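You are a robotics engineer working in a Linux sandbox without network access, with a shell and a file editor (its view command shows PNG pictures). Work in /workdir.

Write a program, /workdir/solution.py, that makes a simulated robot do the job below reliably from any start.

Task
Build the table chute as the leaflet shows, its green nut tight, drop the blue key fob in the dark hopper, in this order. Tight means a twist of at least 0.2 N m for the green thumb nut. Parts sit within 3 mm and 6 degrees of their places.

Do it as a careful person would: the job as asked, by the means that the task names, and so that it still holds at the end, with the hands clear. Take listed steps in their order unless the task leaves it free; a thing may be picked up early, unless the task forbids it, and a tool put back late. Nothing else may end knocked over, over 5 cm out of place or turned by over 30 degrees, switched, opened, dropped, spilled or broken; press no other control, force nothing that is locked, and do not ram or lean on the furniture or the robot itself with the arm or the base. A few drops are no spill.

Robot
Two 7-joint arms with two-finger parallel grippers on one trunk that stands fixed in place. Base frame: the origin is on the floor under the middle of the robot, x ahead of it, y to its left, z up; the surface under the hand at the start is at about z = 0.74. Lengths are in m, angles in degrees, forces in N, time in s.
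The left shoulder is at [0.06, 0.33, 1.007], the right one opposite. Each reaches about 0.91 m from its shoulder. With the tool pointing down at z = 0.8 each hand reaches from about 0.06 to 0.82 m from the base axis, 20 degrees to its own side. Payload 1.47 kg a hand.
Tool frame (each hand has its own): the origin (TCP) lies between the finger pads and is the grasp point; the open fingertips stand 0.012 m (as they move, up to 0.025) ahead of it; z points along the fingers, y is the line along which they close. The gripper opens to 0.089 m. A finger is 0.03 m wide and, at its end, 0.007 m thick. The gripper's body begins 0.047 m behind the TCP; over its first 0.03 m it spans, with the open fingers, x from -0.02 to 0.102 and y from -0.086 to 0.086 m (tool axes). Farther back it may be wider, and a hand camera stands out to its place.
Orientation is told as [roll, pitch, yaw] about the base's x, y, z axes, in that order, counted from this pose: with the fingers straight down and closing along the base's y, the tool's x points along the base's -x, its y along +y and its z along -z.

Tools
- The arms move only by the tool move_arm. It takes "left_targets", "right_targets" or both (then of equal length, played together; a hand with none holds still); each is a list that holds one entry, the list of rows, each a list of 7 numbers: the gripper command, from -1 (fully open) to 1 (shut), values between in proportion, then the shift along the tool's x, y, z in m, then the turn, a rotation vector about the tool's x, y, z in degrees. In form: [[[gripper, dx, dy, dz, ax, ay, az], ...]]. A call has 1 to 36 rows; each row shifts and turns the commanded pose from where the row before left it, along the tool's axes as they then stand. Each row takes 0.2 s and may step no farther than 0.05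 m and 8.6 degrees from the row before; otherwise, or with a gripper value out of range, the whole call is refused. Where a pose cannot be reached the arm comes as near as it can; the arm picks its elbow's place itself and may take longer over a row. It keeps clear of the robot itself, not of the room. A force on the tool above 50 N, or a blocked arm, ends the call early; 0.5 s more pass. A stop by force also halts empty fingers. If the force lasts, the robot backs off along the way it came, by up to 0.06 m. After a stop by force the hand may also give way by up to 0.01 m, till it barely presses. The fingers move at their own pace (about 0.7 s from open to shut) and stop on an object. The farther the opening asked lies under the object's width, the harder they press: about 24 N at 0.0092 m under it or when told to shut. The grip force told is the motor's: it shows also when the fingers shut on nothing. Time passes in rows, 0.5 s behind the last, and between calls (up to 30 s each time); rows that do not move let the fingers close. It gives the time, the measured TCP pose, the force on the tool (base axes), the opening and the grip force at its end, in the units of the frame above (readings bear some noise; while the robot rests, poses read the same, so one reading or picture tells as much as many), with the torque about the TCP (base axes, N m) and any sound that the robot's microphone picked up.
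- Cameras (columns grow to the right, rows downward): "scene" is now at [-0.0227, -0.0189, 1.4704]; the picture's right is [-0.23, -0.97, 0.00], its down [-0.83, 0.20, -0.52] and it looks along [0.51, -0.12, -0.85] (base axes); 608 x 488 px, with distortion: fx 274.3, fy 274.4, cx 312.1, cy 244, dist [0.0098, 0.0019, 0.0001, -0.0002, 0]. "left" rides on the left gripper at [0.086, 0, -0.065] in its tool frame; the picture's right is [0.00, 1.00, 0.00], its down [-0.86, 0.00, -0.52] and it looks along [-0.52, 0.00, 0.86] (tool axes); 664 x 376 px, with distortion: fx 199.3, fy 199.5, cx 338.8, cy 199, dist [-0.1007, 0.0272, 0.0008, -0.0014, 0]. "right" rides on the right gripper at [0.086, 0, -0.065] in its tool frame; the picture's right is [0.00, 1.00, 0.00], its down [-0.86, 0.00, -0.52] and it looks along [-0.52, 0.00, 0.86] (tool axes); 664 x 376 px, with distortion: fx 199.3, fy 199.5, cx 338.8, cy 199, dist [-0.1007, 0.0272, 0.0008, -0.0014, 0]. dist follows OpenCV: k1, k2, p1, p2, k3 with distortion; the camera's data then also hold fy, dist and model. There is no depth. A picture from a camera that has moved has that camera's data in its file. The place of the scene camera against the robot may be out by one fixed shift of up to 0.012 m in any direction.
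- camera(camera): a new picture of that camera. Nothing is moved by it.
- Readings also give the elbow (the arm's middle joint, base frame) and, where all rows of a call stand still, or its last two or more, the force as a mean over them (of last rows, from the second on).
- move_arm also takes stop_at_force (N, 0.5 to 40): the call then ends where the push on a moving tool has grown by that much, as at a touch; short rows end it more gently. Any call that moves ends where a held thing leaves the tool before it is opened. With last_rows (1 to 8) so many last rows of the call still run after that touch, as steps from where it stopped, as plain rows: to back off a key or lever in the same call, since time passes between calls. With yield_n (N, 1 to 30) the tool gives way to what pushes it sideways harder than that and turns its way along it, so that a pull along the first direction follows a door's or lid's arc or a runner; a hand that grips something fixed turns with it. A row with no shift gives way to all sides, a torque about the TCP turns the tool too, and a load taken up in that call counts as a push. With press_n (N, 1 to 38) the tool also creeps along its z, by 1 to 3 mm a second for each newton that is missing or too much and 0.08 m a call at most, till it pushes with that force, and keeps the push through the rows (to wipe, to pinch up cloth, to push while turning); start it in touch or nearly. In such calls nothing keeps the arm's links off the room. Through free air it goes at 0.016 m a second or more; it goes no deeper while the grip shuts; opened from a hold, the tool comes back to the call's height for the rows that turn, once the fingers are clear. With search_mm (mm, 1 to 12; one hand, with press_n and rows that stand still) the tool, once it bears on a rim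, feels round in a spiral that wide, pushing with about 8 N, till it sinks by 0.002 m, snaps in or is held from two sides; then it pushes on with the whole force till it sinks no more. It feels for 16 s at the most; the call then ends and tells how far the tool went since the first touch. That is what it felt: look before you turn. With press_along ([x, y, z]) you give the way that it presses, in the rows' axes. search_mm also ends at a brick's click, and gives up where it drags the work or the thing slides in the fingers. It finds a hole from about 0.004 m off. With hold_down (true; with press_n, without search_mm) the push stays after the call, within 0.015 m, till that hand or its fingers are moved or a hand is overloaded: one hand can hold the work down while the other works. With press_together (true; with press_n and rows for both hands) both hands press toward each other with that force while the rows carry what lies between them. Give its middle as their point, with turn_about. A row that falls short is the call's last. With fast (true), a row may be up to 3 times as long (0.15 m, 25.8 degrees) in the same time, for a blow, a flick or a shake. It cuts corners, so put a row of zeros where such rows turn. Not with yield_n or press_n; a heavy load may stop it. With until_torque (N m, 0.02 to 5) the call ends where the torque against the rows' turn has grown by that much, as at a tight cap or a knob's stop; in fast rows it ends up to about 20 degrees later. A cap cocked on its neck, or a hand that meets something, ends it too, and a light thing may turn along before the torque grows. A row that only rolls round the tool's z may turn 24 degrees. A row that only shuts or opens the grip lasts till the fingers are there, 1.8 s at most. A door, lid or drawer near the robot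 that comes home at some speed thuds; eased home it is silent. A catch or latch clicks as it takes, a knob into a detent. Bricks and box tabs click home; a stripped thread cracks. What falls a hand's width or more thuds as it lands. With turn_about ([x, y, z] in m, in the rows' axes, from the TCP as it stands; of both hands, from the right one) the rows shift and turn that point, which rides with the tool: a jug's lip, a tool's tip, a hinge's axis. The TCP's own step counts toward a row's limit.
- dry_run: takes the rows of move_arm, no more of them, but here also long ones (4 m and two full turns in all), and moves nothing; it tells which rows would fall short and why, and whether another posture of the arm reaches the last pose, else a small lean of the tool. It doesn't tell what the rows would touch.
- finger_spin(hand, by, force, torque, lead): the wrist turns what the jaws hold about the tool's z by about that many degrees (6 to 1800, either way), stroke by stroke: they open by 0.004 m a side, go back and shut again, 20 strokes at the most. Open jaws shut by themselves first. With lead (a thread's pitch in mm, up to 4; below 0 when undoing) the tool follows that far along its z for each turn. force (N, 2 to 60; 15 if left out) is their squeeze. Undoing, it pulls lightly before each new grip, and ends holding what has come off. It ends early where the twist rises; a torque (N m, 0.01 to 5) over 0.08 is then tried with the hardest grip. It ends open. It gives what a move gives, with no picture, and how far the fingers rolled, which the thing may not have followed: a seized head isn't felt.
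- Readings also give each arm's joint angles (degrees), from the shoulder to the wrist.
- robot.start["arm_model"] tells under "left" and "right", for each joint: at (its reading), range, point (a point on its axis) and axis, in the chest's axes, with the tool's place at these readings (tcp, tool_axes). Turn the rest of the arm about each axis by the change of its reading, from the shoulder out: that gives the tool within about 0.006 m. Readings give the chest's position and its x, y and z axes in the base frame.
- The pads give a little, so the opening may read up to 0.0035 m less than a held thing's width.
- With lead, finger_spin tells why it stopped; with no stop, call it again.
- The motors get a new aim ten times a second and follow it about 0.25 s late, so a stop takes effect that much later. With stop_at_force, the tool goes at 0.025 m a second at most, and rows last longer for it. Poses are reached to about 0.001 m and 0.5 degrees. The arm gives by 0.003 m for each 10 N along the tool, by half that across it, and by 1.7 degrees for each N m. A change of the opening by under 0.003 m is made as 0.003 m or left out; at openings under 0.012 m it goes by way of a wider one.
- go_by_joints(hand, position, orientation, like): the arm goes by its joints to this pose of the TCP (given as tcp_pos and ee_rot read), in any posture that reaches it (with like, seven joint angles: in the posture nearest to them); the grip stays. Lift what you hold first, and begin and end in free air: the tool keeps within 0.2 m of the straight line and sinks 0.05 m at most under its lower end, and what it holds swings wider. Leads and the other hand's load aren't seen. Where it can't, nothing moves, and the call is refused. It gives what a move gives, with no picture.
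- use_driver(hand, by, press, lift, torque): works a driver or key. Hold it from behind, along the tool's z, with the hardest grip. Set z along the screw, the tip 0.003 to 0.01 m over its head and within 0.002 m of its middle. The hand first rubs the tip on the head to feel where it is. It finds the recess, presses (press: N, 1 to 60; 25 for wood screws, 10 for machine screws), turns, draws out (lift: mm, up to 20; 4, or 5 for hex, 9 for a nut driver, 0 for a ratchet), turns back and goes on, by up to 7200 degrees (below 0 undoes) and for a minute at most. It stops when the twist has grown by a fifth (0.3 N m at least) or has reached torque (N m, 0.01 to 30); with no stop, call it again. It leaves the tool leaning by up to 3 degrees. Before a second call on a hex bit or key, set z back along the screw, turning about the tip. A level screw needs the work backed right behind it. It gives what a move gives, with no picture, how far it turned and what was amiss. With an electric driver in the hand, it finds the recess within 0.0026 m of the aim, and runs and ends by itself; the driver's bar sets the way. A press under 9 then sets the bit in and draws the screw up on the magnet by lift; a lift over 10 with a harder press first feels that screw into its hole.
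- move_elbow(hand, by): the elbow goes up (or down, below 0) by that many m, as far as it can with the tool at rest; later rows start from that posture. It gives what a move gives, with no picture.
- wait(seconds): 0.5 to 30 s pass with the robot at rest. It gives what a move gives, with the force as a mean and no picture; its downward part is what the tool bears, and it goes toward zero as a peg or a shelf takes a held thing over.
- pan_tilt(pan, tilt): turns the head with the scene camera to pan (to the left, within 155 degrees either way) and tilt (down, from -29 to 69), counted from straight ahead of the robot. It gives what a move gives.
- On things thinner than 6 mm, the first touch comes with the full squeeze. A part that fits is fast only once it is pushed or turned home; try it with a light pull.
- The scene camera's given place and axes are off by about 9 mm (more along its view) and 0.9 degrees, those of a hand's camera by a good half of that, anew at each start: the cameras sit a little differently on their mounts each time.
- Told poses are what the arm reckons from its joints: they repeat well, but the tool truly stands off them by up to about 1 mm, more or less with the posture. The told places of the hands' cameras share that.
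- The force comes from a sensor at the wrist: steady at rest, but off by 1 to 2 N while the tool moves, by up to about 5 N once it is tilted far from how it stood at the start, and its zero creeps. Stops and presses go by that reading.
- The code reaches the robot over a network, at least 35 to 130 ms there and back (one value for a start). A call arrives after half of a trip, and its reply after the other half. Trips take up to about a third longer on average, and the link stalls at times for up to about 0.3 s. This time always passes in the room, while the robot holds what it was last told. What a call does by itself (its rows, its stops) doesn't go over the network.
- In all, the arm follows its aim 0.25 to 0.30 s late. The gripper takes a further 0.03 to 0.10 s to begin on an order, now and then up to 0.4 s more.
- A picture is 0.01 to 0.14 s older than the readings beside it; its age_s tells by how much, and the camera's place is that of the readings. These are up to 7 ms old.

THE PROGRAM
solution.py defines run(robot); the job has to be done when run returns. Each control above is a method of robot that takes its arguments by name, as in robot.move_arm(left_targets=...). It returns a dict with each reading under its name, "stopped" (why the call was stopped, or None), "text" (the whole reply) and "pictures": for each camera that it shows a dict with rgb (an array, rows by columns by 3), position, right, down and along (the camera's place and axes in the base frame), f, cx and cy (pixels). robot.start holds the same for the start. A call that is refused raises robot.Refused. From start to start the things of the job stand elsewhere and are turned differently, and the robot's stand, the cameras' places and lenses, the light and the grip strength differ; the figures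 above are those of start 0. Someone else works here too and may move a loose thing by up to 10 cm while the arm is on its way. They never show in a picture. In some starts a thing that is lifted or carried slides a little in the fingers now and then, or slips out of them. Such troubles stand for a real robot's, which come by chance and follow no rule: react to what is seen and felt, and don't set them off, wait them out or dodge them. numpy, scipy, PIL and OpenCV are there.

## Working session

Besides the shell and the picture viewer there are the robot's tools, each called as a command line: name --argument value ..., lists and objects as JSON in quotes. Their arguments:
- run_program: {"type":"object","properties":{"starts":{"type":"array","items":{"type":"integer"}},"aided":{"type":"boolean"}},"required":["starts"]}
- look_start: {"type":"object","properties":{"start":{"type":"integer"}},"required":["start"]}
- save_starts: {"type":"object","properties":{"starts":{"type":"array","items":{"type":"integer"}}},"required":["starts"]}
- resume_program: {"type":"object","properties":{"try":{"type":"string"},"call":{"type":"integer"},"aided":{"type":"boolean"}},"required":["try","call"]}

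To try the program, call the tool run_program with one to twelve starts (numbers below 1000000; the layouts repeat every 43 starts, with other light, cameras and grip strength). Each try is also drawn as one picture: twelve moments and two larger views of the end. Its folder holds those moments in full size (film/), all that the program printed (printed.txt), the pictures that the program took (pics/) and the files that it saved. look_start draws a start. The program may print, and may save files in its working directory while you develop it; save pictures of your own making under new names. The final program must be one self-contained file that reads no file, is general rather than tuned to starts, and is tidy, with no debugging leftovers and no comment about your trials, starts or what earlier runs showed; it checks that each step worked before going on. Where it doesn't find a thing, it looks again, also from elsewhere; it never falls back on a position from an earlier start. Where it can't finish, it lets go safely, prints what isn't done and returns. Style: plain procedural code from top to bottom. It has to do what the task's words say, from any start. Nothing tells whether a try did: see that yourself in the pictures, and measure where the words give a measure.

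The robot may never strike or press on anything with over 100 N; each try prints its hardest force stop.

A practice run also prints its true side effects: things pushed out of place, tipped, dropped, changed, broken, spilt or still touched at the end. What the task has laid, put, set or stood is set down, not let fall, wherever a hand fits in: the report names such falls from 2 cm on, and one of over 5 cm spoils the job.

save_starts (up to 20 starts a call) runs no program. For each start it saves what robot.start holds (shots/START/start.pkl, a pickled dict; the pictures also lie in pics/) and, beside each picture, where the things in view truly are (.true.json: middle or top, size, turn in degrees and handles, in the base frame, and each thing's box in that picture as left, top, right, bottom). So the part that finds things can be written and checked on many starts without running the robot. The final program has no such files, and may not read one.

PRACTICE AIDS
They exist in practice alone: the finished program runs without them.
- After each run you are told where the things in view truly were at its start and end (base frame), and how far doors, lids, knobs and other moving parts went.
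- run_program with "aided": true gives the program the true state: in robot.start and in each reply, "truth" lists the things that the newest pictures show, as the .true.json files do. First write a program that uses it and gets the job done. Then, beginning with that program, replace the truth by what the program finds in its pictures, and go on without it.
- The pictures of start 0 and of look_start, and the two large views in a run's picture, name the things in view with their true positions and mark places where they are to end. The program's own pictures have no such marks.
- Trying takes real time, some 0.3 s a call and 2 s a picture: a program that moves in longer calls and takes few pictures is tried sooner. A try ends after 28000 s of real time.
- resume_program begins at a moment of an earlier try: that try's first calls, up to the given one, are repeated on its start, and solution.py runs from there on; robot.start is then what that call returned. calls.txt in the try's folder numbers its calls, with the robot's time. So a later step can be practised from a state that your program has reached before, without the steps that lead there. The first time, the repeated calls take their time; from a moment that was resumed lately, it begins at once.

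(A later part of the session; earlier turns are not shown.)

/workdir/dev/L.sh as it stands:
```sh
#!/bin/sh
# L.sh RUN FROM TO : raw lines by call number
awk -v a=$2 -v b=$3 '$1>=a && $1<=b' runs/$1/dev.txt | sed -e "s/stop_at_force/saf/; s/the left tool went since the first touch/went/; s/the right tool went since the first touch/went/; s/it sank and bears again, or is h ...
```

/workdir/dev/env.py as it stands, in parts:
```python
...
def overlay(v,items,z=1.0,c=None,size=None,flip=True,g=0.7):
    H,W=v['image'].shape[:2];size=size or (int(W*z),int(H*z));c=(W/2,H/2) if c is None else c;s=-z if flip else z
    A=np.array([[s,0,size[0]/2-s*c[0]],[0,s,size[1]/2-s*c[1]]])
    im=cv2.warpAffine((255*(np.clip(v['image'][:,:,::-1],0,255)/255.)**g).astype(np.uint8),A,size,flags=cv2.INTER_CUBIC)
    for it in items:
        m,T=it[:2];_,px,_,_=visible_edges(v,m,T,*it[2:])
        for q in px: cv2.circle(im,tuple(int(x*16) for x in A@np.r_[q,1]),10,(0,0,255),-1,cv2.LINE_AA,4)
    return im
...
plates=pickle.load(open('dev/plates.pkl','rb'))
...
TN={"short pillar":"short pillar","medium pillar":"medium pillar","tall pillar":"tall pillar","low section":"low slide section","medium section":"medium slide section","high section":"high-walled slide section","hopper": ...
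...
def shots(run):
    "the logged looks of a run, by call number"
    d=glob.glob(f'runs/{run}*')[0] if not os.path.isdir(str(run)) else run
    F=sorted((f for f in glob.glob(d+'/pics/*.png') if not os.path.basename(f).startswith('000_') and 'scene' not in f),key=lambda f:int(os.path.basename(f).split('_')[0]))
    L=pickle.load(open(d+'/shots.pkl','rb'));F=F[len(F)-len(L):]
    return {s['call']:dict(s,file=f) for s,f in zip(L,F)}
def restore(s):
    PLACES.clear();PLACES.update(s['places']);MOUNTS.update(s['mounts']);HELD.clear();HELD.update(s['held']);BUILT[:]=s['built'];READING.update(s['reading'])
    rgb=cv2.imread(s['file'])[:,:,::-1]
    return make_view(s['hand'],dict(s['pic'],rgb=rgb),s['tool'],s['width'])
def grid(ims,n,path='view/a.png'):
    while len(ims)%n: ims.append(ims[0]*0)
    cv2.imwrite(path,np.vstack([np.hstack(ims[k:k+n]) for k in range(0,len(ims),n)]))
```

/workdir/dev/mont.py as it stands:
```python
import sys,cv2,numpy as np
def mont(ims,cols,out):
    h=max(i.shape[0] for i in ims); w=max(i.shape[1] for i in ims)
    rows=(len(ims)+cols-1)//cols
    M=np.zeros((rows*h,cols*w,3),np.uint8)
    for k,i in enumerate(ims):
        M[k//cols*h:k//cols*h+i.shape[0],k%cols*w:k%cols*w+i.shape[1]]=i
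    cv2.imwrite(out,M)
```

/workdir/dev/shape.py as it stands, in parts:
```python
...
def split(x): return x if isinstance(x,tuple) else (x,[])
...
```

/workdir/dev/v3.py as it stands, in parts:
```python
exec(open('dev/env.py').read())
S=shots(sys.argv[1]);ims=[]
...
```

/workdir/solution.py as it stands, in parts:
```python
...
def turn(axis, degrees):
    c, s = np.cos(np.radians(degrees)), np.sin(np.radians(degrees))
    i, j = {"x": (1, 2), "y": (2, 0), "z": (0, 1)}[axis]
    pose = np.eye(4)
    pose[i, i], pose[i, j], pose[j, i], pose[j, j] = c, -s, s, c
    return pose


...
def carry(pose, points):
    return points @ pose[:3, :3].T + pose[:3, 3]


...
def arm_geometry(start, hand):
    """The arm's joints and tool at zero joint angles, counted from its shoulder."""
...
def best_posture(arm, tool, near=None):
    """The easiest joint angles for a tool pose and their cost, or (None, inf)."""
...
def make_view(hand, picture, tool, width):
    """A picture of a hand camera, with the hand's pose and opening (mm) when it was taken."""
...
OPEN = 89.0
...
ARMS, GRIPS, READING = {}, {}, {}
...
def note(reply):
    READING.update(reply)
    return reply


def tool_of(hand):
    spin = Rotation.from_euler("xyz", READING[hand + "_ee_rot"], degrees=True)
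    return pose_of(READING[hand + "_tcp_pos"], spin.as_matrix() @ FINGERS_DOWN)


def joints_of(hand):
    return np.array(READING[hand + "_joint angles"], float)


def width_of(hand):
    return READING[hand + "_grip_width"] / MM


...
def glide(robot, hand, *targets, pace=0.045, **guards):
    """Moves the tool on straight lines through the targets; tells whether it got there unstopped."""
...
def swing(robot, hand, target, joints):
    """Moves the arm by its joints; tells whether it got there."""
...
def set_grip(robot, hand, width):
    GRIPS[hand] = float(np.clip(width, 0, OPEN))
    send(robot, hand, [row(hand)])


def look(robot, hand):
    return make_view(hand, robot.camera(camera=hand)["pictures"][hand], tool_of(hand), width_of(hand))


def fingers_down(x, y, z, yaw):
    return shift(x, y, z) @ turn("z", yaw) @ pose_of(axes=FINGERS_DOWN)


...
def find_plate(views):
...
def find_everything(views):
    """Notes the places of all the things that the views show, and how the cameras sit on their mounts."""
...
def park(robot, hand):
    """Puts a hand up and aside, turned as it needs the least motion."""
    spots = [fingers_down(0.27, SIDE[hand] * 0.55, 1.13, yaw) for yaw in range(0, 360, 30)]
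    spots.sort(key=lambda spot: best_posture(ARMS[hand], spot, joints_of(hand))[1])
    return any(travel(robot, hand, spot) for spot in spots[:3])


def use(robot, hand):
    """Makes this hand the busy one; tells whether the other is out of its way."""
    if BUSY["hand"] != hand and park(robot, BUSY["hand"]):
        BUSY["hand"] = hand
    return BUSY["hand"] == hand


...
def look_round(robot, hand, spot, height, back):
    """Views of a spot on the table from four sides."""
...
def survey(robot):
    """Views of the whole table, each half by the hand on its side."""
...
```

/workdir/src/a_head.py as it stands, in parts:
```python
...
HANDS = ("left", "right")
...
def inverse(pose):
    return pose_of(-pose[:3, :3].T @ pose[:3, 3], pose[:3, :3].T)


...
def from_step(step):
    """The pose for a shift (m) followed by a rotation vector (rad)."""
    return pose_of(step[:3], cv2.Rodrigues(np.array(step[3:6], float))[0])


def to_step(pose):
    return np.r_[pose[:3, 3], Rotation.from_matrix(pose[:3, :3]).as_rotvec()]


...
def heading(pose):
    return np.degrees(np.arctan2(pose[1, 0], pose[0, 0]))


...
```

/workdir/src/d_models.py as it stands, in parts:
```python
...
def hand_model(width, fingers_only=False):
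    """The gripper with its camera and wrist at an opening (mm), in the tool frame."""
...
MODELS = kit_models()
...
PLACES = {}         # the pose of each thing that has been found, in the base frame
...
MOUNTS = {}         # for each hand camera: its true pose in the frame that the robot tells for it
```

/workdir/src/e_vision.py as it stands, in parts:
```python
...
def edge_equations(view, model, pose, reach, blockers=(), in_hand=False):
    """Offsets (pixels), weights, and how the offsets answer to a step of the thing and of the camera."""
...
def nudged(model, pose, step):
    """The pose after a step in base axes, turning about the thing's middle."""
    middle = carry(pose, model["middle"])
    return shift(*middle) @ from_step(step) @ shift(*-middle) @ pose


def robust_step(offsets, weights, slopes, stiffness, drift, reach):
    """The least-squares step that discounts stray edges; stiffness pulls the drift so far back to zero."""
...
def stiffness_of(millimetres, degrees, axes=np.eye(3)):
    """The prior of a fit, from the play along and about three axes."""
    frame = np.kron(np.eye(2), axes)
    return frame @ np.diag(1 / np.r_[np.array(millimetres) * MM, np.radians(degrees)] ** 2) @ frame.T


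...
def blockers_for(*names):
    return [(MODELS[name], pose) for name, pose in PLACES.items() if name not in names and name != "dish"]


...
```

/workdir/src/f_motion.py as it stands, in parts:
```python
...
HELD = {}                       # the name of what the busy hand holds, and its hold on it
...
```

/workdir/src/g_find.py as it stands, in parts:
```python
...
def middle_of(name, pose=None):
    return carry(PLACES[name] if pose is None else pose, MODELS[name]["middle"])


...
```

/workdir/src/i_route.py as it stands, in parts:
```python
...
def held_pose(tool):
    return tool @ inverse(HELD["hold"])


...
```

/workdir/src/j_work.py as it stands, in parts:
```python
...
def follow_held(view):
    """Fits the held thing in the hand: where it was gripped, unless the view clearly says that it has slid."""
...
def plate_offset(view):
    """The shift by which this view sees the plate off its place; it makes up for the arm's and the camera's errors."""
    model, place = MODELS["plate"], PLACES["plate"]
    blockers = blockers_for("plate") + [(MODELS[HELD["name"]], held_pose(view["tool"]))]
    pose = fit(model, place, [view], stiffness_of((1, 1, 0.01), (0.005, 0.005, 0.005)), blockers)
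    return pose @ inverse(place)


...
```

```bash
cd /workdir && dev/L.sh 010_start0 194 208; echo ...; dev/L.sh 010_start0 244 256; echo ...; dev/L.sh 010_start0 272 316 | grep -v "^[0-9 .]*gj"
```

```text
 194 345.6 mv r 1 [ 317.1 -611.6 808.9] F [0. 0.1 0.1] M0.00 w26.9 
 194 346.3 = take held 
 194 346.3 put <nut right c3.7 w27 tilt 0/0 cam 30/165 open 47/47>
 195 346.3 gj r dt2.4 dq72 off1 [ 521.9 -37.5 1105.9] F [-0.2 0.5 0.5] M0.01 w26.9 
 196 348.7 mv r 2 [ 522.5 -38.9 1027.8] F [-0.3 0. 0.6] M0.00 w26.9 
 197 349.7 mv r 1 [ 522.9 -38.3 1025.6] F [-0.3 0.1 0.4] M-0.01 w26.9 
 198 350.5 .look right held err [-0.1 0.8 0.7] yaw 63.0 tilt 0
 198 350.5 = follow_held (0.753,0.603) held[-0.8 1.5 0. 0. -0. -0. ] 
 198 350.5 = plate_offset [ 0.2 0.2 -0. ] y0 
 199 350.5 mv r 8 {saf: 3} [ 521.3 -38.8 1014.8] F [-0.3 1. 0.6] M0.00 w26.9 row 5: touch 
 199 352.4 tighten <nut right c3.7 w27 tilt 0/0 cam 30/165 open 47/47>
 200 352.4 mv r 24 {until_torque: 0.3} [ 523. -37.8 1014.9] F [0. 0.6 0.5] M0.00 w26.9 
 201 357.9 #SLID green thumb nut [-1. -0.3 2.8] gravity [-0. -0. 1.] tilt 0 0
 201 357.9 mv r 1 [ 523.2 -38.1 1014.9] F [-0.2 0.1 0.2] M0.00 w33.9 
 202 358.9 mv r 25 [ 521.5 -38.2 1014. ] F [-0.3 0.3 -0.3] M0.00 w33.9 
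 203 364.4 mv r 1 [ 521.9 -37.6 1014. ] F [1.3 2.5 0.1] M0.02 w27.2 
 204 365.4 mv r 24 {until_torque: 0.3} [ 522. -37.4 1013.5] F [-0.9 3.8 0.1] M0.02 w27.2 
 205 370.8 mv r 1 [ 522.7 -38.8 1014.4] F [0. 0.2 0.1] M0.00 w34.4 
 206 371.9 mv r 25 [ 521.7 -37.6 1013.5] F [0. 0.1 0. ] M0.00 w34.4 
 207 377.4 mv r 1 [ 521.7 -37.3 1013.5] F [0.4 1.3 0. ] M0.00 w27.2 
 208 378.4 mv r 24 {until_torque: 0.3} [ 522. -37.6 1013. ] F [-1.4 2.5 0.6] M0.01 w27.2 
...
 244 494.6 mv r 24 {until_torque: 0.3} [ 522.5 -37.4 1007.7] F [-2.7 0.1 -4.9] M-0.01 w26.4 
 245 500.0 mv r 1 [ 522.7 -37.4 1007.9] F [0.1 0.4 0.3] M-0.01 w33.6 
 246 501.4 #SLID green thumb nut [1.9 0.4 1.1] gravity [ 0. -0. 1.] tilt 0 0
 246 501.4 mv r 25 [ 522.4 -38.6 1010. ] F [ 0.1 -0.1 0.5] M-0.01 w33.6 
 247 506.9 mv r 1 [ 522.7 -37.7 1010.1] F [1.1 2.3 0.3] M0.01 w26.4 
 248 507.9 mv r 25 {until_torque: 0.3} [ 521.5 -37.4 1009.4] F [-3. 1.6 3. ] M0.06 w26.4 
 249 513.5 mv r 1 [ 521.5 -37.4 1009.3] F [0. 0.4 0.2] M-0.01 w33.6 
 250 514.9 #SLID green thumb nut [ 1.2 1.3 -2.4] gravity [ 0. -0. 1.] tilt 0 0
 250 514.9 mv r 25 [ 523.2 -40.2 1007.6] F [-0.3 0.2 0.6] M0.00 w33.6 
 251 520.4 #SLID green thumb nut [-0.3 -2.4 -0.2] gravity [ 0. -0. 1.] tilt 0 0
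 251 520.4 mv r 1 [ 523.5 -37.8 1007.4] F [2.2 3.1 0.1] M-0.02 w26.4 
 252 521.4 mv r 24 {until_torque: 0.3} [ 522.6 -38.4 1007.4] F [1.5 1.4 0.4] M-0.07 w26.9 row 4: the torque grew by the amount asked 
 253 523.5 .wait r {seconds: 0.5} [ 522.6 -38.4 1007.4] F [0.5 0. 0.3] M0.00 w26.9 
 253 523.5 = tighten True 
 254 523.5 mv r 1 [ 522.6 -38.3 1007.4] F [-0.2 0.2 0.3] w46.7 
 255 525.5 mv r 2 {saf: 8} [ 522. -38.6 1087.4] F [0.1 0.1 0.1] w46.7 
 256 529.2 .look right 
 256 529.2 = sits_home (0.760,0.002,1.897) 
 256 529.2 = put home 
 256 529.2 = next_move <guard right c6.1 w58 tilt 22/60 cam 75/90 open 78/78> cpu6
 256 529.2 take <guard right c6.1 w58 tilt 22/60 cam 75/90 open 78/78>
...
 272 557.9 mv r 1 [ 441.8 -367.7 848.3] F [-0.5 -0.3 -0.9] w57.9 
 273 558.7 .look right held err [ 0.9 -0.1 0.4] yaw -180.0 tilt 2
 273 558.7 = follow_held (0.910,0.760) held[ 0.3 1.7 -0. 0. -0.2 -0. ] 
 273 558.7 = plate_offset [ 0.4 0. -0. ] y0 
 274 558.7 mv r 1 {saf: 4} [ 440. -366.6 841.2] F [-0.5 -0.4 -0.3] w57.9 
 275 559.9 mv r 8 {saf: 4} [ 439.4 -368.1 833.8] F [-0.1 -0.3 -0.3] w57.9 row 4: touch 
 276 561.2 #SLID orange dish guard [-0.1 -0.5 -2.2] gravity [-0.9 0. 0.5] tilt 81 4
 276 561.2 mv r 5 {press_n: 12, search_mm: 4} [ 442. -362.6 816.6] F [-9.5 -5.9 6.5] w57.9 {went: [0.0018, 0.0057, -0.0013]}
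 277 580.6 mv r 5 {press_n: 14} [ 442.1 -362.5 816.3] F [-11.7 -6. 15.4] w57.9 
 277 582.1 = feel_home True seated-aim [ 1.7 5.5 -1.2] seated-global [ 2.1 5.6 -1.2] 
 278 582.1 #MOVED orange dish guard [0.441, -0.343, 0.793] -180.0 -> [0.44, -0.346, 0.793] -180.0 0
 278 582.1 mv r 1 [ 441.8 -362.6 816.6] F [-0.6 -0.2 -0.2] w78.4 
 279 584.1 mv r 2 {saf: 8} [ 445.4 -429.5 853.7] F [-0.5 -0.4 -0.4] w78.4 
 280 587.9 .look right 
 280 587.9 = sits_home (0.826,0.001,1.785) 
 280 587.9 = put home 
 280 587.9 = next_move <sign right c4.9 w60 tilt 10/10 cam 178/-180 open 80/80> cpu3
 280 587.9 take <sign right c4.9 w60 tilt 10/10 cam 178/-180 open 80/80>
 281 587.9 mv r 1 [ 445.3 -429.3 853.6] F [-0.4 0.1 -0.6] w78.4 
 283 598.1 .look right 
 283 598.1 = follow True sign[ 1.3 1.5 0. 0. -0. -0.2] sup 0.76 
 284 598.1 mv r 2 {saf: 5} [ 270.4 -467.9 823.5] F [0. 0.3 0.2] w78.4 
 285 600.4 .look right 
 285 600.4 = follow True sign[-0.4 0.1 0. -0. -0. -0.1] sup 0.69 
 286 600.4 mv r 2 {saf: 5} [ 276.2 -469.5 783.7] F [0. 0. 0.1] w78.4 
 287 602.6 mv r 1 [ 276.2 -469.2 783.7] F [-0.3 -0.1 0.1] w60.0 
 288 604.1 .look right held err [ 1.3 -0.6 -0.3] yaw -92.0 tilt 0
 289 604.1 mv r 1 {saf: 15} [ 276.5 -468.5 823.9] F [-0.1 0.2 -0.3] w60.0 
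 290 606.5 mv r 1 [ 276.4 -468.4 823.7] F [-0.1 0.1 -0.1] w60.0 
 290 607.2 = take held 
 290 607.2 put <sign right c4.9 w60 tilt 10/10 cam -90/-180 open 80/80>
 292 614.6 mv r 7 [ 385.8 -101.6 815.3] F [-2.9 1.3 11.4] w60.0 
 293 616.6 mv r 1 [ 385.7 -101.2 815.1] F [-3.3 1.2 11.6] w60.0 
 294 617.3 .look right held err [ 1.4 -0. -0.7] yaw -90.0 tilt 1
 294 617.3 = follow_held (0.793,0.613) held[-3.8 0.4 2. -0. 6.5 0. ] 
 294 617.3 = plate_offset [ 0.5 2.8 -0. ] y0 
 295 617.3 mv r 1 {saf: 4} [385.5 -99.9 814.5] F [-0.7 -0.1 4.1] w60.0 row 1: touch 
 296 618.8 mv r 9 {saf: 4} [385.5 -99. 814.7] F [-0.2 0.3 3.2] w60.0 row 3: touch 
 297 619.8 #MOVED medium slide section [0.438, -0.108, 0.874] -90.0 -> [0.431, -0.106, 0.875] -90.0 10
 297 619.8 mv r 5 {press_n: 12, search_mm: 4} [383. -99.4 807.3] F [ 0.5 -0.7 3.2] w60.0 row 5: sank {went: [-0.0024, -0.0005, -0.0064]}
 297 632.0 = feel_home False seated-aim [ 5.3 3.6 22.8] seated-global [ 5.8 6.4 22.8] 
 298 632.0 mv r 1 {saf: 15} [383.1 -99.3 807.3] F [ 0.6 -0.7 3. ] w60.0 
 299 632.9 mv r 1 [ 378. -104.8 809.2] F [ 0.5 -0.1 3.2] w60.0 
 300 633.7 mv r 1 [ 377.9 -104.6 809.2] F [ 0.2 -0.1 3.5] w60.0 
 301 634.5 .look right held err [ 5.5 0.7 -0.5] yaw -90.0 tilt 7
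 301 634.5 = follow_held (0.856,0.706) held[-0.5 -0.3 -0. -0. 0. 0. ] 
 301 634.5 = plate_offset [0.7 3.1 0. ] y0 
 302 634.5 mv r 1 {saf: 4} [ 378.5 -103.5 809. ] F [ 0.4 -0.1 2.7] w60.0 row 1: touch 
 303 635.8 mv r 8 {saf: 4} [ 378.7 -103.7 809.3] F [-0.3 -0.4 3.1] w60.0 row 2: touch 
 304 636.8 #MOVED medium slide section [0.433, -0.107, 0.875] -90.0 -> [0.44, -0.111, 0.873] -90.0 0
 304 636.8 mv r 5 {press_n: 12, search_mm: 6} [ 379.6 -104.7 785. ] F [1.2 0.2 1.9] w60.0 row 5: sank {went: [0.0011, -0.0006, -0.0237]}
 305 649.6 mv r 5 {press_n: 14} [ 379.9 -104.2 784.4] F [-2.4 -2.1 13.9] w60.0 
 305 651.1 = feel_home True seated-aim [ 2.8 -2.4 0.3] seated-global [3.5 0.6 0.3] 
 306 651.1 mv r 1 [ 379.8 -104.2 784.4] F [-0.2 -0.4 0. ] w80.0 
 307 653.0 mv r 2 {saf: 8} [ 366. -105.4 858.8] F [-0.2 0. 0. ] w80.0 
 308 656.7 .look right 
 308 656.7 = sits_home (0.818,0.002,0.007) 
 308 656.7 = put home cpu2
 308 656.7 = next_move <fob right c3.7 w6 tilt 0/0 cam -93/-90 open 26/26> 
 308 656.7 take <fob right c3.7 w6 tilt 0/0 cam -93/-90 open 26/26>
 309 656.7 mv r 1 [ 366.1 -105.4 858.6] F [ 0. 0. -0.3] w25.6 
 310 658.4 mv r 4 [ 351.1 -107.4 1016. ] F [ 0.1 -0.6 -0.4] w25.6 
 312 665.0 .look right 
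 312 665.0 = follow True fob[-1.7 -0.5 0. 0. 0. -0.8] sup 0.67 
 313 665.0 mv r 2 {saf: 5} [ 287.5 -327.5 817.1] F [0.2 0.4 0.1] w25.6 
 314 667.2 .look right 
 314 667.2 = follow False sup 0.41 
 314 667.2 = take lost 
 314 667.2 search_for fob
 315 667.2 mv r 1 [ 288. -327.6 817.4] F [0. 0.4 0.3] w88.8 
```

```bash
cd /workdir && dev/L.sh 010_start2 44 62; echo; dev/L.sh 010_start3 144 152 ; echo; dev/L.sh 010_start1 192 203 | grep -v SLID;  dev/L.sh 010_start1 420 427 | grep -v SLID; dev/L.sh 010_start1 452 453 | head -12
```

```text
 44 98.0 mv l 3 [ 488.7 -136.9 1002.7] F [ 0.6 0. -0.4] w40.0 
 45 99.4 gj l dt5.1 dq223 off6 [ 543.5 247.3 1049.2] F [0.1 0. 0.2] w40.0 
 46 104.5 mv l 3 [543.7 246.5 928.9] F [-0.2 -0.1 0.1] w40.0 
 47 105.8 .look left 
 47 105.8 = follow True medium pillar[-1.5 -2.3 0. -0. -0. -4.6] sup 0.80 
 48 105.8 mv l 2 {saf: 5} [541.4 244.6 889. ] F [ 0.1 -0.2 0.1] w40.0 
 49 108.1 .look left 
 49 108.1 = follow True medium pillar[-0.5 0.4 0. -0. 0. -0.1] sup 0.86 
 50 108.1 mv l 2 {saf: 5} [541.3 244.3 849. ] F [0.2 0. 0.5] w40.0 
 51 110.4 mv l 1 [541.3 244.4 849.1] F [0.3 0. 0.5] w20.0 
 52 111.6 .look left held err [-1.3 0.5 0. ] yaw -97.0 tilt 1
 53 111.6 mv l 1 {saf: 15} [542.2 244.5 889.4] F [ 0. -0.3 -0.4] w20.0 
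 54 113.8 mv l 1 [542. 244.5 888.9] F [ 0. -0.3 -0.5] w20.0 
 54 114.6 = take held 
 54 114.6 put <medium pillar left c0.4 w20 tilt 0/0 cam 0/90 open 40/40>
 55 114.6 mv l 5 [ 542.2 245.9 1088.9] F [ 0.1 0.1 -0.6] w20.0 
 56 116.8 gj l dt5.1 dq221 off2 [ 489.5 -53.3 1080.6] F [ 0.4 -0.2 -0.1] w20.0 
 57 121.9 mv l 5 [489.3 -51.8 880.9] F [ 0.3 0. -0.6] w20.0 
 58 123.6 mv l 1 [489.5 -52.1 881.4] F [ 0.3 0. -0.5] w20.0 
 59 124.4 .look left held err [-0.5 -0. 0.3] yaw 90.0 tilt 0
 59 124.4 = follow_held (0.770,0.620) held[-1.4 1.4 -0. 0. -0. 0. ] 
 59 124.4 = plate_offset [1.3 1.2 0. ] y0 
 60 124.4 mv l 1 {saf: 4} [489.3 -50.3 874.5] F [ 0.1 0.3 -0.4] w20.0 
 61 125.6 mv l 8 {saf: 4} [489.6 -50.3 871.3] F [0.6 0. 0.3] w20.0 row 3: touch 
 62 126.7 #SLID medium pillar [ 2.1 1. -2.6] gravity [ 0. -0. 1.] tilt 0 6
 62 126.7 mv l 5 {press_n: 12, search_mm: 4} [490.4 -53.4 867.8] F [1. 0.7 6.6] w20.0 {went: [0.0004, -0.0025, -0.0034]}
 62 143.9 = feel_home False seated-aim [ 1.4 -3.5 16.7] seated-global [ 2.8 -2.4 16.7] 

 144 280.6 .look left held err [ 0.7 -2.9 0.1] yaw 98.0 tilt 0
 145 280.6 mv l 1 {saf: 15} [633. 129.9 855.7] F [-0.1 -0.2 -0.7] w56.0 
 146 282.8 mv l 1 [632.9 130. 855.3] F [ 0. 0. -0.6] w56.0 
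 146 283.6 = take held 
 146 283.6 put <high section left c2.6 w56 tilt 10/10 cam -180/90 open 76/76>
 147 283.6 mv l 6 [ 632.7 128.7 1095.3] F [ 0. 0.2 -1.1] w56.0 
 148 285.7 !REFUSED go_by_joints it found no way there; nothing moved
 149 285.7 mv l 1 [ 632.8 128.3 1095.5] F [ 0. -0.2 -0.4] w56.0 
 150 286.6 .look left held err [ 0.7 -3.6 -0.6] yaw 99.0 tilt 1
 150 286.6 = follow_held (0.703,0.544) held[-2.7 -0.4 0.7 0. -0.9 -0. ] 
 150 286.6 = plate_offset [ 0.4 -0.7 0. ] y0 
 151 286.6 mv l 22 {saf: 4} [ 581. 150. 1051.] F [0.4 0.8 0.2] w56.0 row 10: touch 
 152 290.8 mv l 35 {saf: 4} [ 580.5 150.4 1051.1] F [0.6 0.4 0.5] w56.0 row 3: touch 

 192 369.9 gj r dt3.2 dq71 off3 [ 570. 160. 1106.6] F [0.4 0. 0.7] M0.02 w26.7 
 193 373.1 mv r 2 [ 569.9 161. 1026.9] F [ 0.5 -0.2 0.4] M0.02 w26.7 
 194 374.3 mv r 1 [ 570. 161. 1026.8] F [ 0.1 -0.1 0.3] M0.01 w26.7 
 195 375.1 .look right held err [-0.9 -0.8 -0.9] yaw 57.0 tilt 0
 195 375.1 = follow_held (0.780,0.630) held[-0.6 0.7 -0. 0. 0. 0. ] 
 195 375.1 = plate_offset [ 0.2 -0.9 0. ] y0 
 196 375.1 mv r 8 {saf: 3} [ 570.2 160. 1011.8] F [0.4 0.3 0.9] M-0.01 w26.7 row 6: touch 
 196 377.4 tighten <nut right c7.8 w27 tilt 20/20 cam 15/45 open 47/47>
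 197 377.4 mv r 8 {until_torque: 0.3} [ 569.7 162.5 1011.9] F [1.7 3.5 0.3] M0.04 w26.7 
 198 379.6 mv r 1 [ 569.8 161.1 1011.9] F [ 0.1 -0.2 0.2] M0.01 w33.5 
 199 380.7 mv r 9 [ 570.2 161. 1013.2] F [ 0.6 -0.1 0.9] M0.04 w33.5 
 200 383.1 mv r 1 [ 570.4 160.5 1011.7] F [ 0.4 -0.2 0.7] M0.00 w26.7 
 201 384.2 mv r 8 {until_torque: 0.3} [ 570. 162.1 1011.5] F [3.6 3.1 0.2] M0.04 w26.7 
 202 386.4 mv r 1 [ 570. 162.1 1011.5] F [ 0.4 -0.1 0.1] M0.00 w33.5 
 203 387.9 mv r 9 [ 569.5 159.4 1011.9] F [-0.1 0.5 0.6] M0.02 w33.5 
 420 788.5 mv r 1 [ 571. 160.4 1003.3] F [-6.8 9.5 6.4] M0.03 w27.3 
 421 789.5 #MOVED dark hopper [0.518, 0.159, 0.984] -87.0 -> [0.518, 0.166, 0.984] -94.0 0
 421 789.5 mv r 8 {until_torque: 0.3} [ 571.1 161.7 1003.1] F [ 0.1 16.8 7.8] M0.19 w27.3 
 422 791.8 mv r 1 [ 571.3 161.9 1003.2] F [ 0. -0.5 0.1] M0.04 w34.0 
 423 793.7 #MOVED dark hopper [0.518, 0.165, 0.984] -93.0 -> [0.518, 0.159, 0.984] -86.0 0
 423 793.7 mv r 9 [ 572.8 156.4 1002.9] F [0. 9. 7.7] M-0.08 w35.1 
 424 796.1 mv r 1 [ 569.5 159.7 1003.1] F [-4. 10.8 8.5] M0.03 w26.5 
 425 797.4 #MOVED dark hopper [0.518, 0.159, 0.984] -87.0 -> [0.518, 0.162, 0.984] -89.0 0
 425 797.4 mv r 8 {until_torque: 0.3} [ 569. 161.5 1003.5] F [ 1.8 2.4 -0.4] M0.01 w26.5 row 7: the torque grew by the amount asked 
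 426 799.8 .wait r {seconds: 0.5} [ 569. 161.6 1003.5] F [0.6 0.7 0.2] M0.02 w26.5 
 426 799.8 = tighten True 
 427 799.8 mv r 1 [ 569.1 161.2 1003.5] F [ 0.1 -0.3 -0.1] w46.7 
 452 874.2 mv r 2 {saf: 8} [ 488.5 -243. 841.3] F [ 0.6 -0.1 0.7] w78.0 
 453 878.0 .look right 
 453 878.0 = sits_home (0.939,0.001,1.508) 
 453 878.0 = put home 
 453 878.0 = next_move <sign left c3.9 w60 tilt 10/10 cam 179/180 open 80/80> cpu4
 453 878.0 take <sign left c3.9 w60 tilt 10/10 cam 179/180 open 80/80>
 453 878.0 = park False 
 453 878.0 = take again 
 453 878.0 = next_move <sign left c3.9 w60 tilt 10/10 cam 179/180 open 80/80> cpu4
 453 878.0 take <sign left c3.9 w60 tilt 10/10 cam 179/180 open 80/80>
 453 878.0 = park False 
 453 878.0 = take again 
```

```bash
cd /workdir && cat > dev/c1.py <<'E'
exec(open('dev/env.py').read())
run=sys.argv[1];S=shots(run);s0=int(run.split('start')[1])
def sh(h): return (to_step(MOUNTS[h])*[1e3,1e3,1e3,57.3,57.3,57.3]).round(2)
L=list(S.values());V=[restore(s) for s in L]
print('true plate',plates[s0%43] if not isinstance(plates,dict) else plates.get(s0%43),'est',PLACES['plate'][:3,3],heading(PLACES['plate']))
print([sh(h) for h in HANDS])
M0=dict(MOUNTS);P0=PLACES['plate']
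stiff=np.zeros((18,18))
for k in (0,6): stiff[k:k+6,k:k+6]=stiffness_of((4,4,4),(.5,.5,.5))
stiff[12:,12:]=stiffness_of((20,20,3),(0.005,0.005,20))
drift=np.r_[to_step(MOUNTS['left']),to_step(MOUNTS['right']),np.zeros(6)]
P=P0;M=dict(M0)
for reach in (3,3,2,2):
    parts=[]
    for s,v in zip(L,V):
        PLACES.clear();PLACES.update(s['places']);MOUNTS.update(M)
        b=blockers_for('plate')+([(MODELS[s['held']['name']],v['tool']@inverse(s['held']['hold']))] if s['held'] else [])
        o,w,t,c=edge_equations(v,MODELS['plate'],P,reach,b)
        A=np.zeros((len(o),18));f=6*HANDS.index(v['hand']);A[:,f:f+6]=c;A[:,12:]=t;parts.append((o,w,A))
    step=robust_step(*(np.concatenate(c) for c in zip(*parts)),stiff,drift,reach);drift+=step
    for k,h in enumerate(HANDS): M[h]=M[h]@from_step(step[6*k:6*k+6])
    P=nudged(MODELS['plate'],P,step[12:])
MOUNTS.update(M);print([sh(h) for h in HANDS],P[:3,3]*1000,heading(P))
for s,v in zip(L,V):
    if not s['held'] or np.linalg.norm(v['tool'][:2,3]-P[:2,3]-(0,0.1))>0.22: continue
    o=[]
    for MM_,PP in ((M0,P0),(M,P)):
        restore(s);MOUNTS.update(MM_);PLACES['plate']=PP
        n=HELD['name'];a=middle_of(n,held_pose(v['tool']));follow_held(v);b=middle_of(n,held_pose(v['tool']))
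        t=[x for x in s['truth'] if x['name']==TN[n] and 'centre' in x]
        o.append('held %s err %s plate %s'%(((b-a)*1000).round(1),((b-t[0]['centre'])*1000).round(1) if t else '',(plate_offset(v)[:2,3]*1000).round(1)))
    print(s['call'],s['hand'][0],n[:8],'cam%.0f'%heading(v['tool']),' || '.join(o))
E
python3 dev/c1.py 010_start2; python3 dev/c1.py 010_start0; grep -h "the commanded" runs/008_start0/*.txt | head -2
```

```text
true plate [ 0.49  -0.216] est [ 0.489 -0.215  0.74 ] -0.2945954277711661
[array([-2.47, -0.45, -7.87,  0.16, -0.22, -0.17]), array([-0.87,  1.56, -8.89, -0.07, -0.15,  0.47])]
[array([-5.86, -0.66, -5.56,  0.13,  0.26, -0.18]), array([-0.19, -0.01, -9.45, -0.29, -0.25,  0.48])] [ 489.468 -214.822  740.452] -0.13819770763402467
36 l short pi cam90 held [ 2.  0. -0.] err [ 2.3 -0.9 -1.2] plate [1.7 0. ] || held [-0.4  0.7  0.1] err [-0.  -0.2 -1. ] plate [0.4 0.2]
59 l medium p cam90 held [ 1.4 -1.5 -0. ] err [ 0.9 -1.5  0.3] plate [1.3 1.2] || held [-0.9  0.4 -0. ] err [-1.4  0.4  0.3] plate [-0.1  0.2]
66 l medium p cam90 held [ 0.8  0.9 -0. ] err [ 2.3 -3.  -2.9] plate [1.4 1.1] || held [-1.4 -2.5  0. ] err [ 0.1 -6.4 -2.9] plate [-0.2  0.2]
73 l medium p cam90 held [-0.3  0.6  0. ] err [ 1.6 -3.6 -5.6] plate [1.3 1.3] || held [-2.7  1.8  0. ] err [-0.8 -2.4 -5.6] plate [-0.3  0.3]
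true plate [ 0.44  -0.266] est [ 0.441 -0.266  0.74 ] 0.09964166406656134
[array([ 9.02,  6.16, -8.24, -0.04, -0.52, -0.18]), array([ 3.08, -1.97, 13.42, -0.1 ,  0.29, -0.19])]
[array([ 8.44,  5.26, -8.36, -0.15, -0.42, -0.25]), array([ 1.47, -2.37, 13.66, -0.17,  0.44, -0.13])] [ 441.137 -265.747  740.506] 0.13799497153930448
34 r short pi cam-90 held [-0.9  2.2  0.4] err [-0.5  3.  -0.3] plate [-0.9 -0. ] || held [0.5 1.9 0.3] err [ 0.9  2.8 -0.3] plate [ 0.  -0.5]
57 l medium p cam90 held [ 0.8 -0.7  0. ] err [ 0.3 -1.8 -0.1] plate [-0.3 -0.3] || held [0.5 0.2 0. ] err [ 0.  -0.9 -0.1] plate [-0.2 -0. ]
80 l tall pil cam180 held [ 2.4 -0.3 -0. ] err [ 2.3  0.1 -0.6] plate [-0.2  0.1] || held [ 1.7 -0.6 -0. ] err [ 1.5 -0.1 -0.6] plate [-0.3 -0.2]
103 l low sect cam90 held [ 0.7 -0.4  0. ] err [ 0.2 -1.2 -0.1] plate [-0.4 -0.8] || held [0.4 0.3 0. ] err [-0.1 -0.5 -0.1] plate [-0.5 -0.5]
126 l medium s cam90 held [0.5 0.5 0. ] err [ 0.5 -1.5  0.2] plate [-0.3 -0.1] || held [0.1 1.2 0. ] err [ 0.2 -0.8  0.2] plate [-0.2  0.2]
148 l high sec cam-90 held [-0.4 -1.  -0. ] err [-0.6  0.4  1. ] plate [-0.3  0.7] || held [-0.1 -1.6 -0.1] err [-0.3 -0.2  1. ] plate [-0.2 -0.2]
169 r hopper cam-0 held [ 0.3 -1.3  0. ] err [-1.  -1.4  0.7] plate [1.1 0.2] || held [ 0.8  0.1 -0. ] err [-0.5 -0.   0.7] plate [1.1 0.6]
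198 r nut cam165 held [ 1.2  1.3 -0. ] err [1.1 2.1 0.7] plate [0.2 0.2] || held [ 0.4  0.3 -0. ] err [0.3 1.1 0.7] plate [0.6 1. ]
266 r guard cam75 held [ 1.7 -0.5  0. ] err [ 1.7 -0.5  0.2] plate [ 2.3 -0.3] || held [ 0.6  0.2 -0.1] err [0.7 0.2 0.1] plate [ 0.3 -0.5]
273 r guard cam90 held [1.7 0.2 0.3] err [2.6 0.1 0.7] plate [0.4 0. ] || held [0.4 0.4 0.6] err [1.3 0.3 1. ] plate [-0.2 -0.4]
294 r sign cam-180 held [ 4.1  0.4 -1.2] err [ 5.4  0.4 -1.8] plate [0.5 2.8] || held [0.5 0.5 0.1] err [ 1.9  0.5 -0.5] plate [-0.1  0.9]
301 r sign cam-180 held [ 0.5 -0.3  0.2] err [ 6.   0.5 -0.4] plate [0.7 3.1] || held [-0.1 -1.2 -0. ] err [ 5.5 -0.5 -0.5] plate [0.1 1.1]
  31   73.5    .move_arm r 8 {'stop_at_force': 5}  [ 440.2 -173.9  813.5] F [-0.2  0.   0.6] w20.0 stopped in row 8 (right hand): the force on the tool changed by as much as was asked; the commanded pose now lies on the row's line, as far along as the tool got  {"right joints allow a turn about the tool's z of": [80.0, -270.0], 'stopped in row 8 (right hand)': "the force on the tool changed by as much as was asked; the commanded pose now lies on the row's line, as far along as the tool got"}
  49  100.7    .move_arm l 8 {'stop_at_force': 5}  [ 439.7 -103.7  869.8] F [-0.1  0.3 -0.6] w20.0 stopped in row 4 (left hand): the force on the tool changed by as much as was asked; the commanded pose now lies on the row's line, as far along as the tool got  {"left joints allow a turn about the tool's z of": [160.0, -250.0], 'stopped in row 4 (left hand)': "the force on the tool changed by as much as was asked; the commanded pose now lies on the row's line, as far along as the tool got"}
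```

```bash
cd /workdir && cat > dev/v4.py <<'E'
exec(open('dev/env.py').read())
S=shots('010_start0');s=S[6];v=restore(s)
MOUNTS['left']=from_step(np.array([8.44,5.26,-8.36,-0.15,-0.42,-0.25])/[1e3,1e3,1e3,57.3,57.3,57.3])
ims=[]
for c in (4,8):
    s=S[c];M=dict(MOUNTS);v=restore(s);MOUNTS.update(M)
    it=[(hand_model(v['width'],True),v['tool'],(),True)]
    ims+=[overlay(v,it*(c==8),4.5,(328,275),(1500,560),False,0.45)]
grid(ims,1)
E
python3 dev/v4.py
```

```text
(no output)
```

View /workdir/view/a.png

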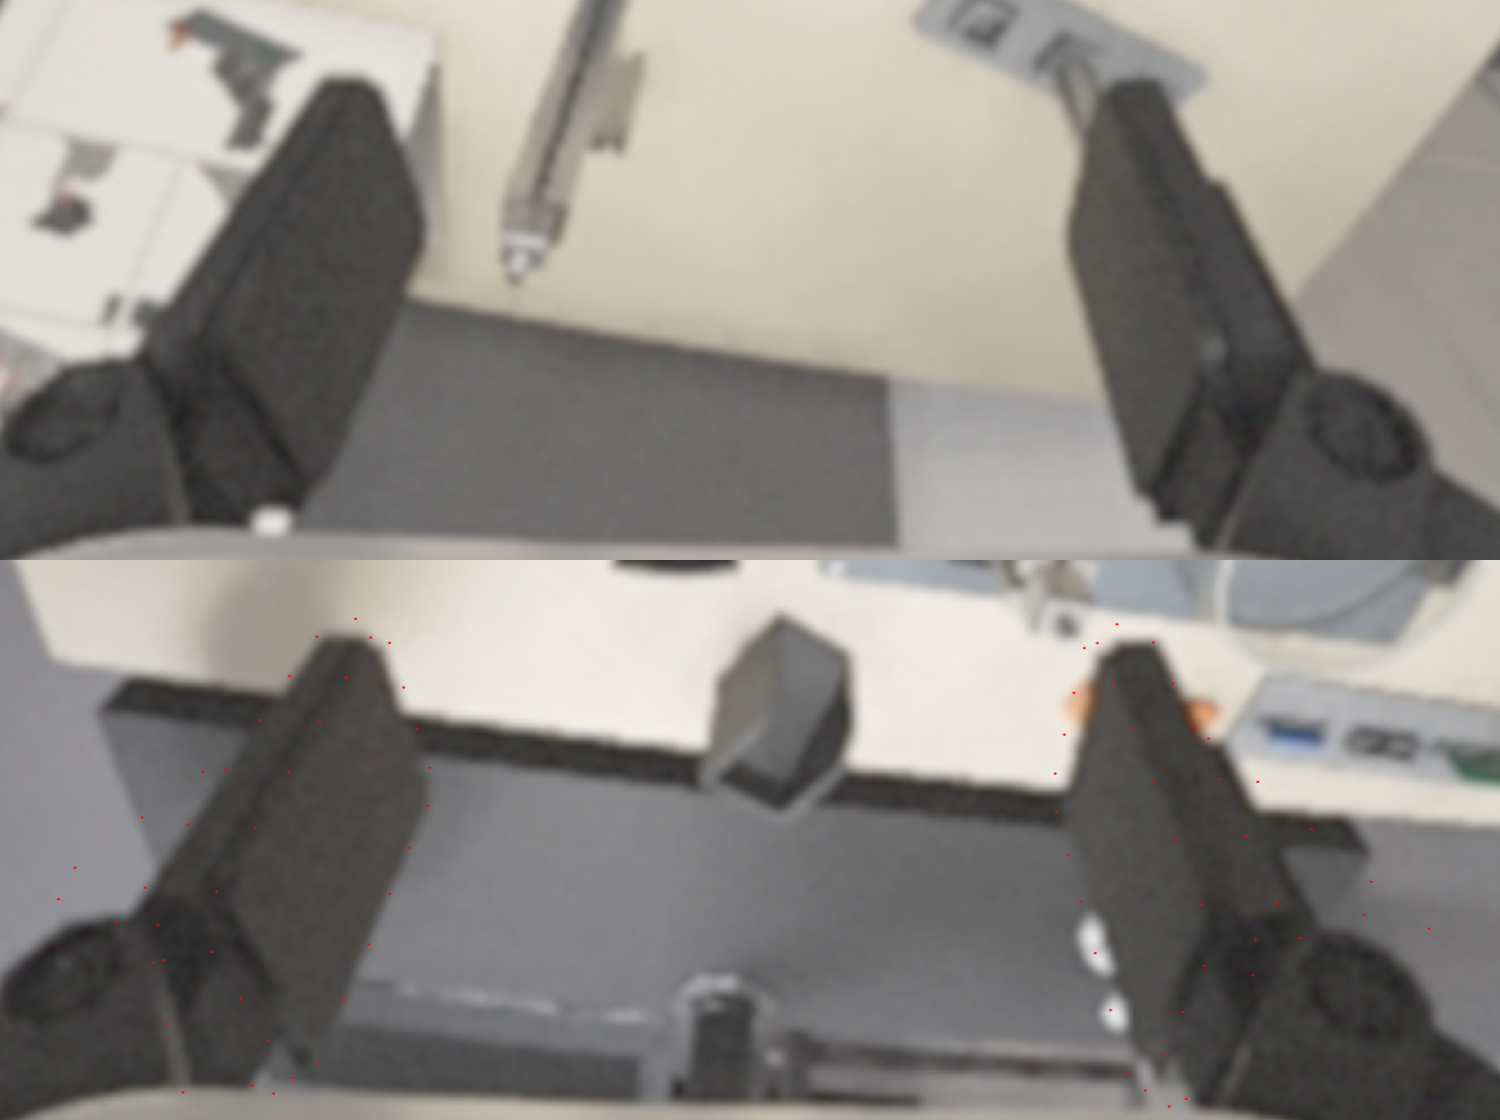

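```bash
cd /workdir && cat > mk.sh <<'E'
#!/bin/sh
cd /workdir && cat src/*.py $1 dev/tail.py > solution.py && python3 -c "import ast;ast.parse(open('solution.py').read())" && wc -l solution.py
E
cat > dev/x1.py <<'E'
def run(robot):
    note(robot.start)
    for hand in HANDS:
        ARMS[hand], GRIPS[hand], MOUNTS[hand] = arm_geometry(robot.start, hand), OPEN, np.eye(4)
    views = [make_view(hand, robot.start["pictures"][hand], tool_of(hand), width_of(hand)) for hand in HANDS]
    find_plate(views)
    use(robot, "left")
    find_everything(views + survey(robot))
    for hand in ("right", "left"):
        look_round(robot, hand, carry(PLACES["plate"], np.array([-0.02, 0.08, 0])), 0.87, 0.03)
    if abs(PLACES["plate"][1,3]+0.216)<0.01:
        park(robot, "left")
        def to(hand, T):
            j = best_posture(ARMS[hand], T, joints_of(hand))[0]
            return j is not None and swing(robot, hand, T, j)
        for yaw in (90, 0, 180, 270):
            ok = to("right", fingers_down(0.42, -0.17, 1.08, yaw))
            if yaw == 90:
                T = fingers_down(0.42, 0.10, 1.17, 90) @ turn("y", -45)
                print(to("left", T)); glide(robot, "left", T)
            if ok:
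                for w in (OPEN, 30):
                    set_grip(robot, "right", w); look(robot, "left")
E
./mk.sh dev/x1.py
```

```text
1783 solution.py
```

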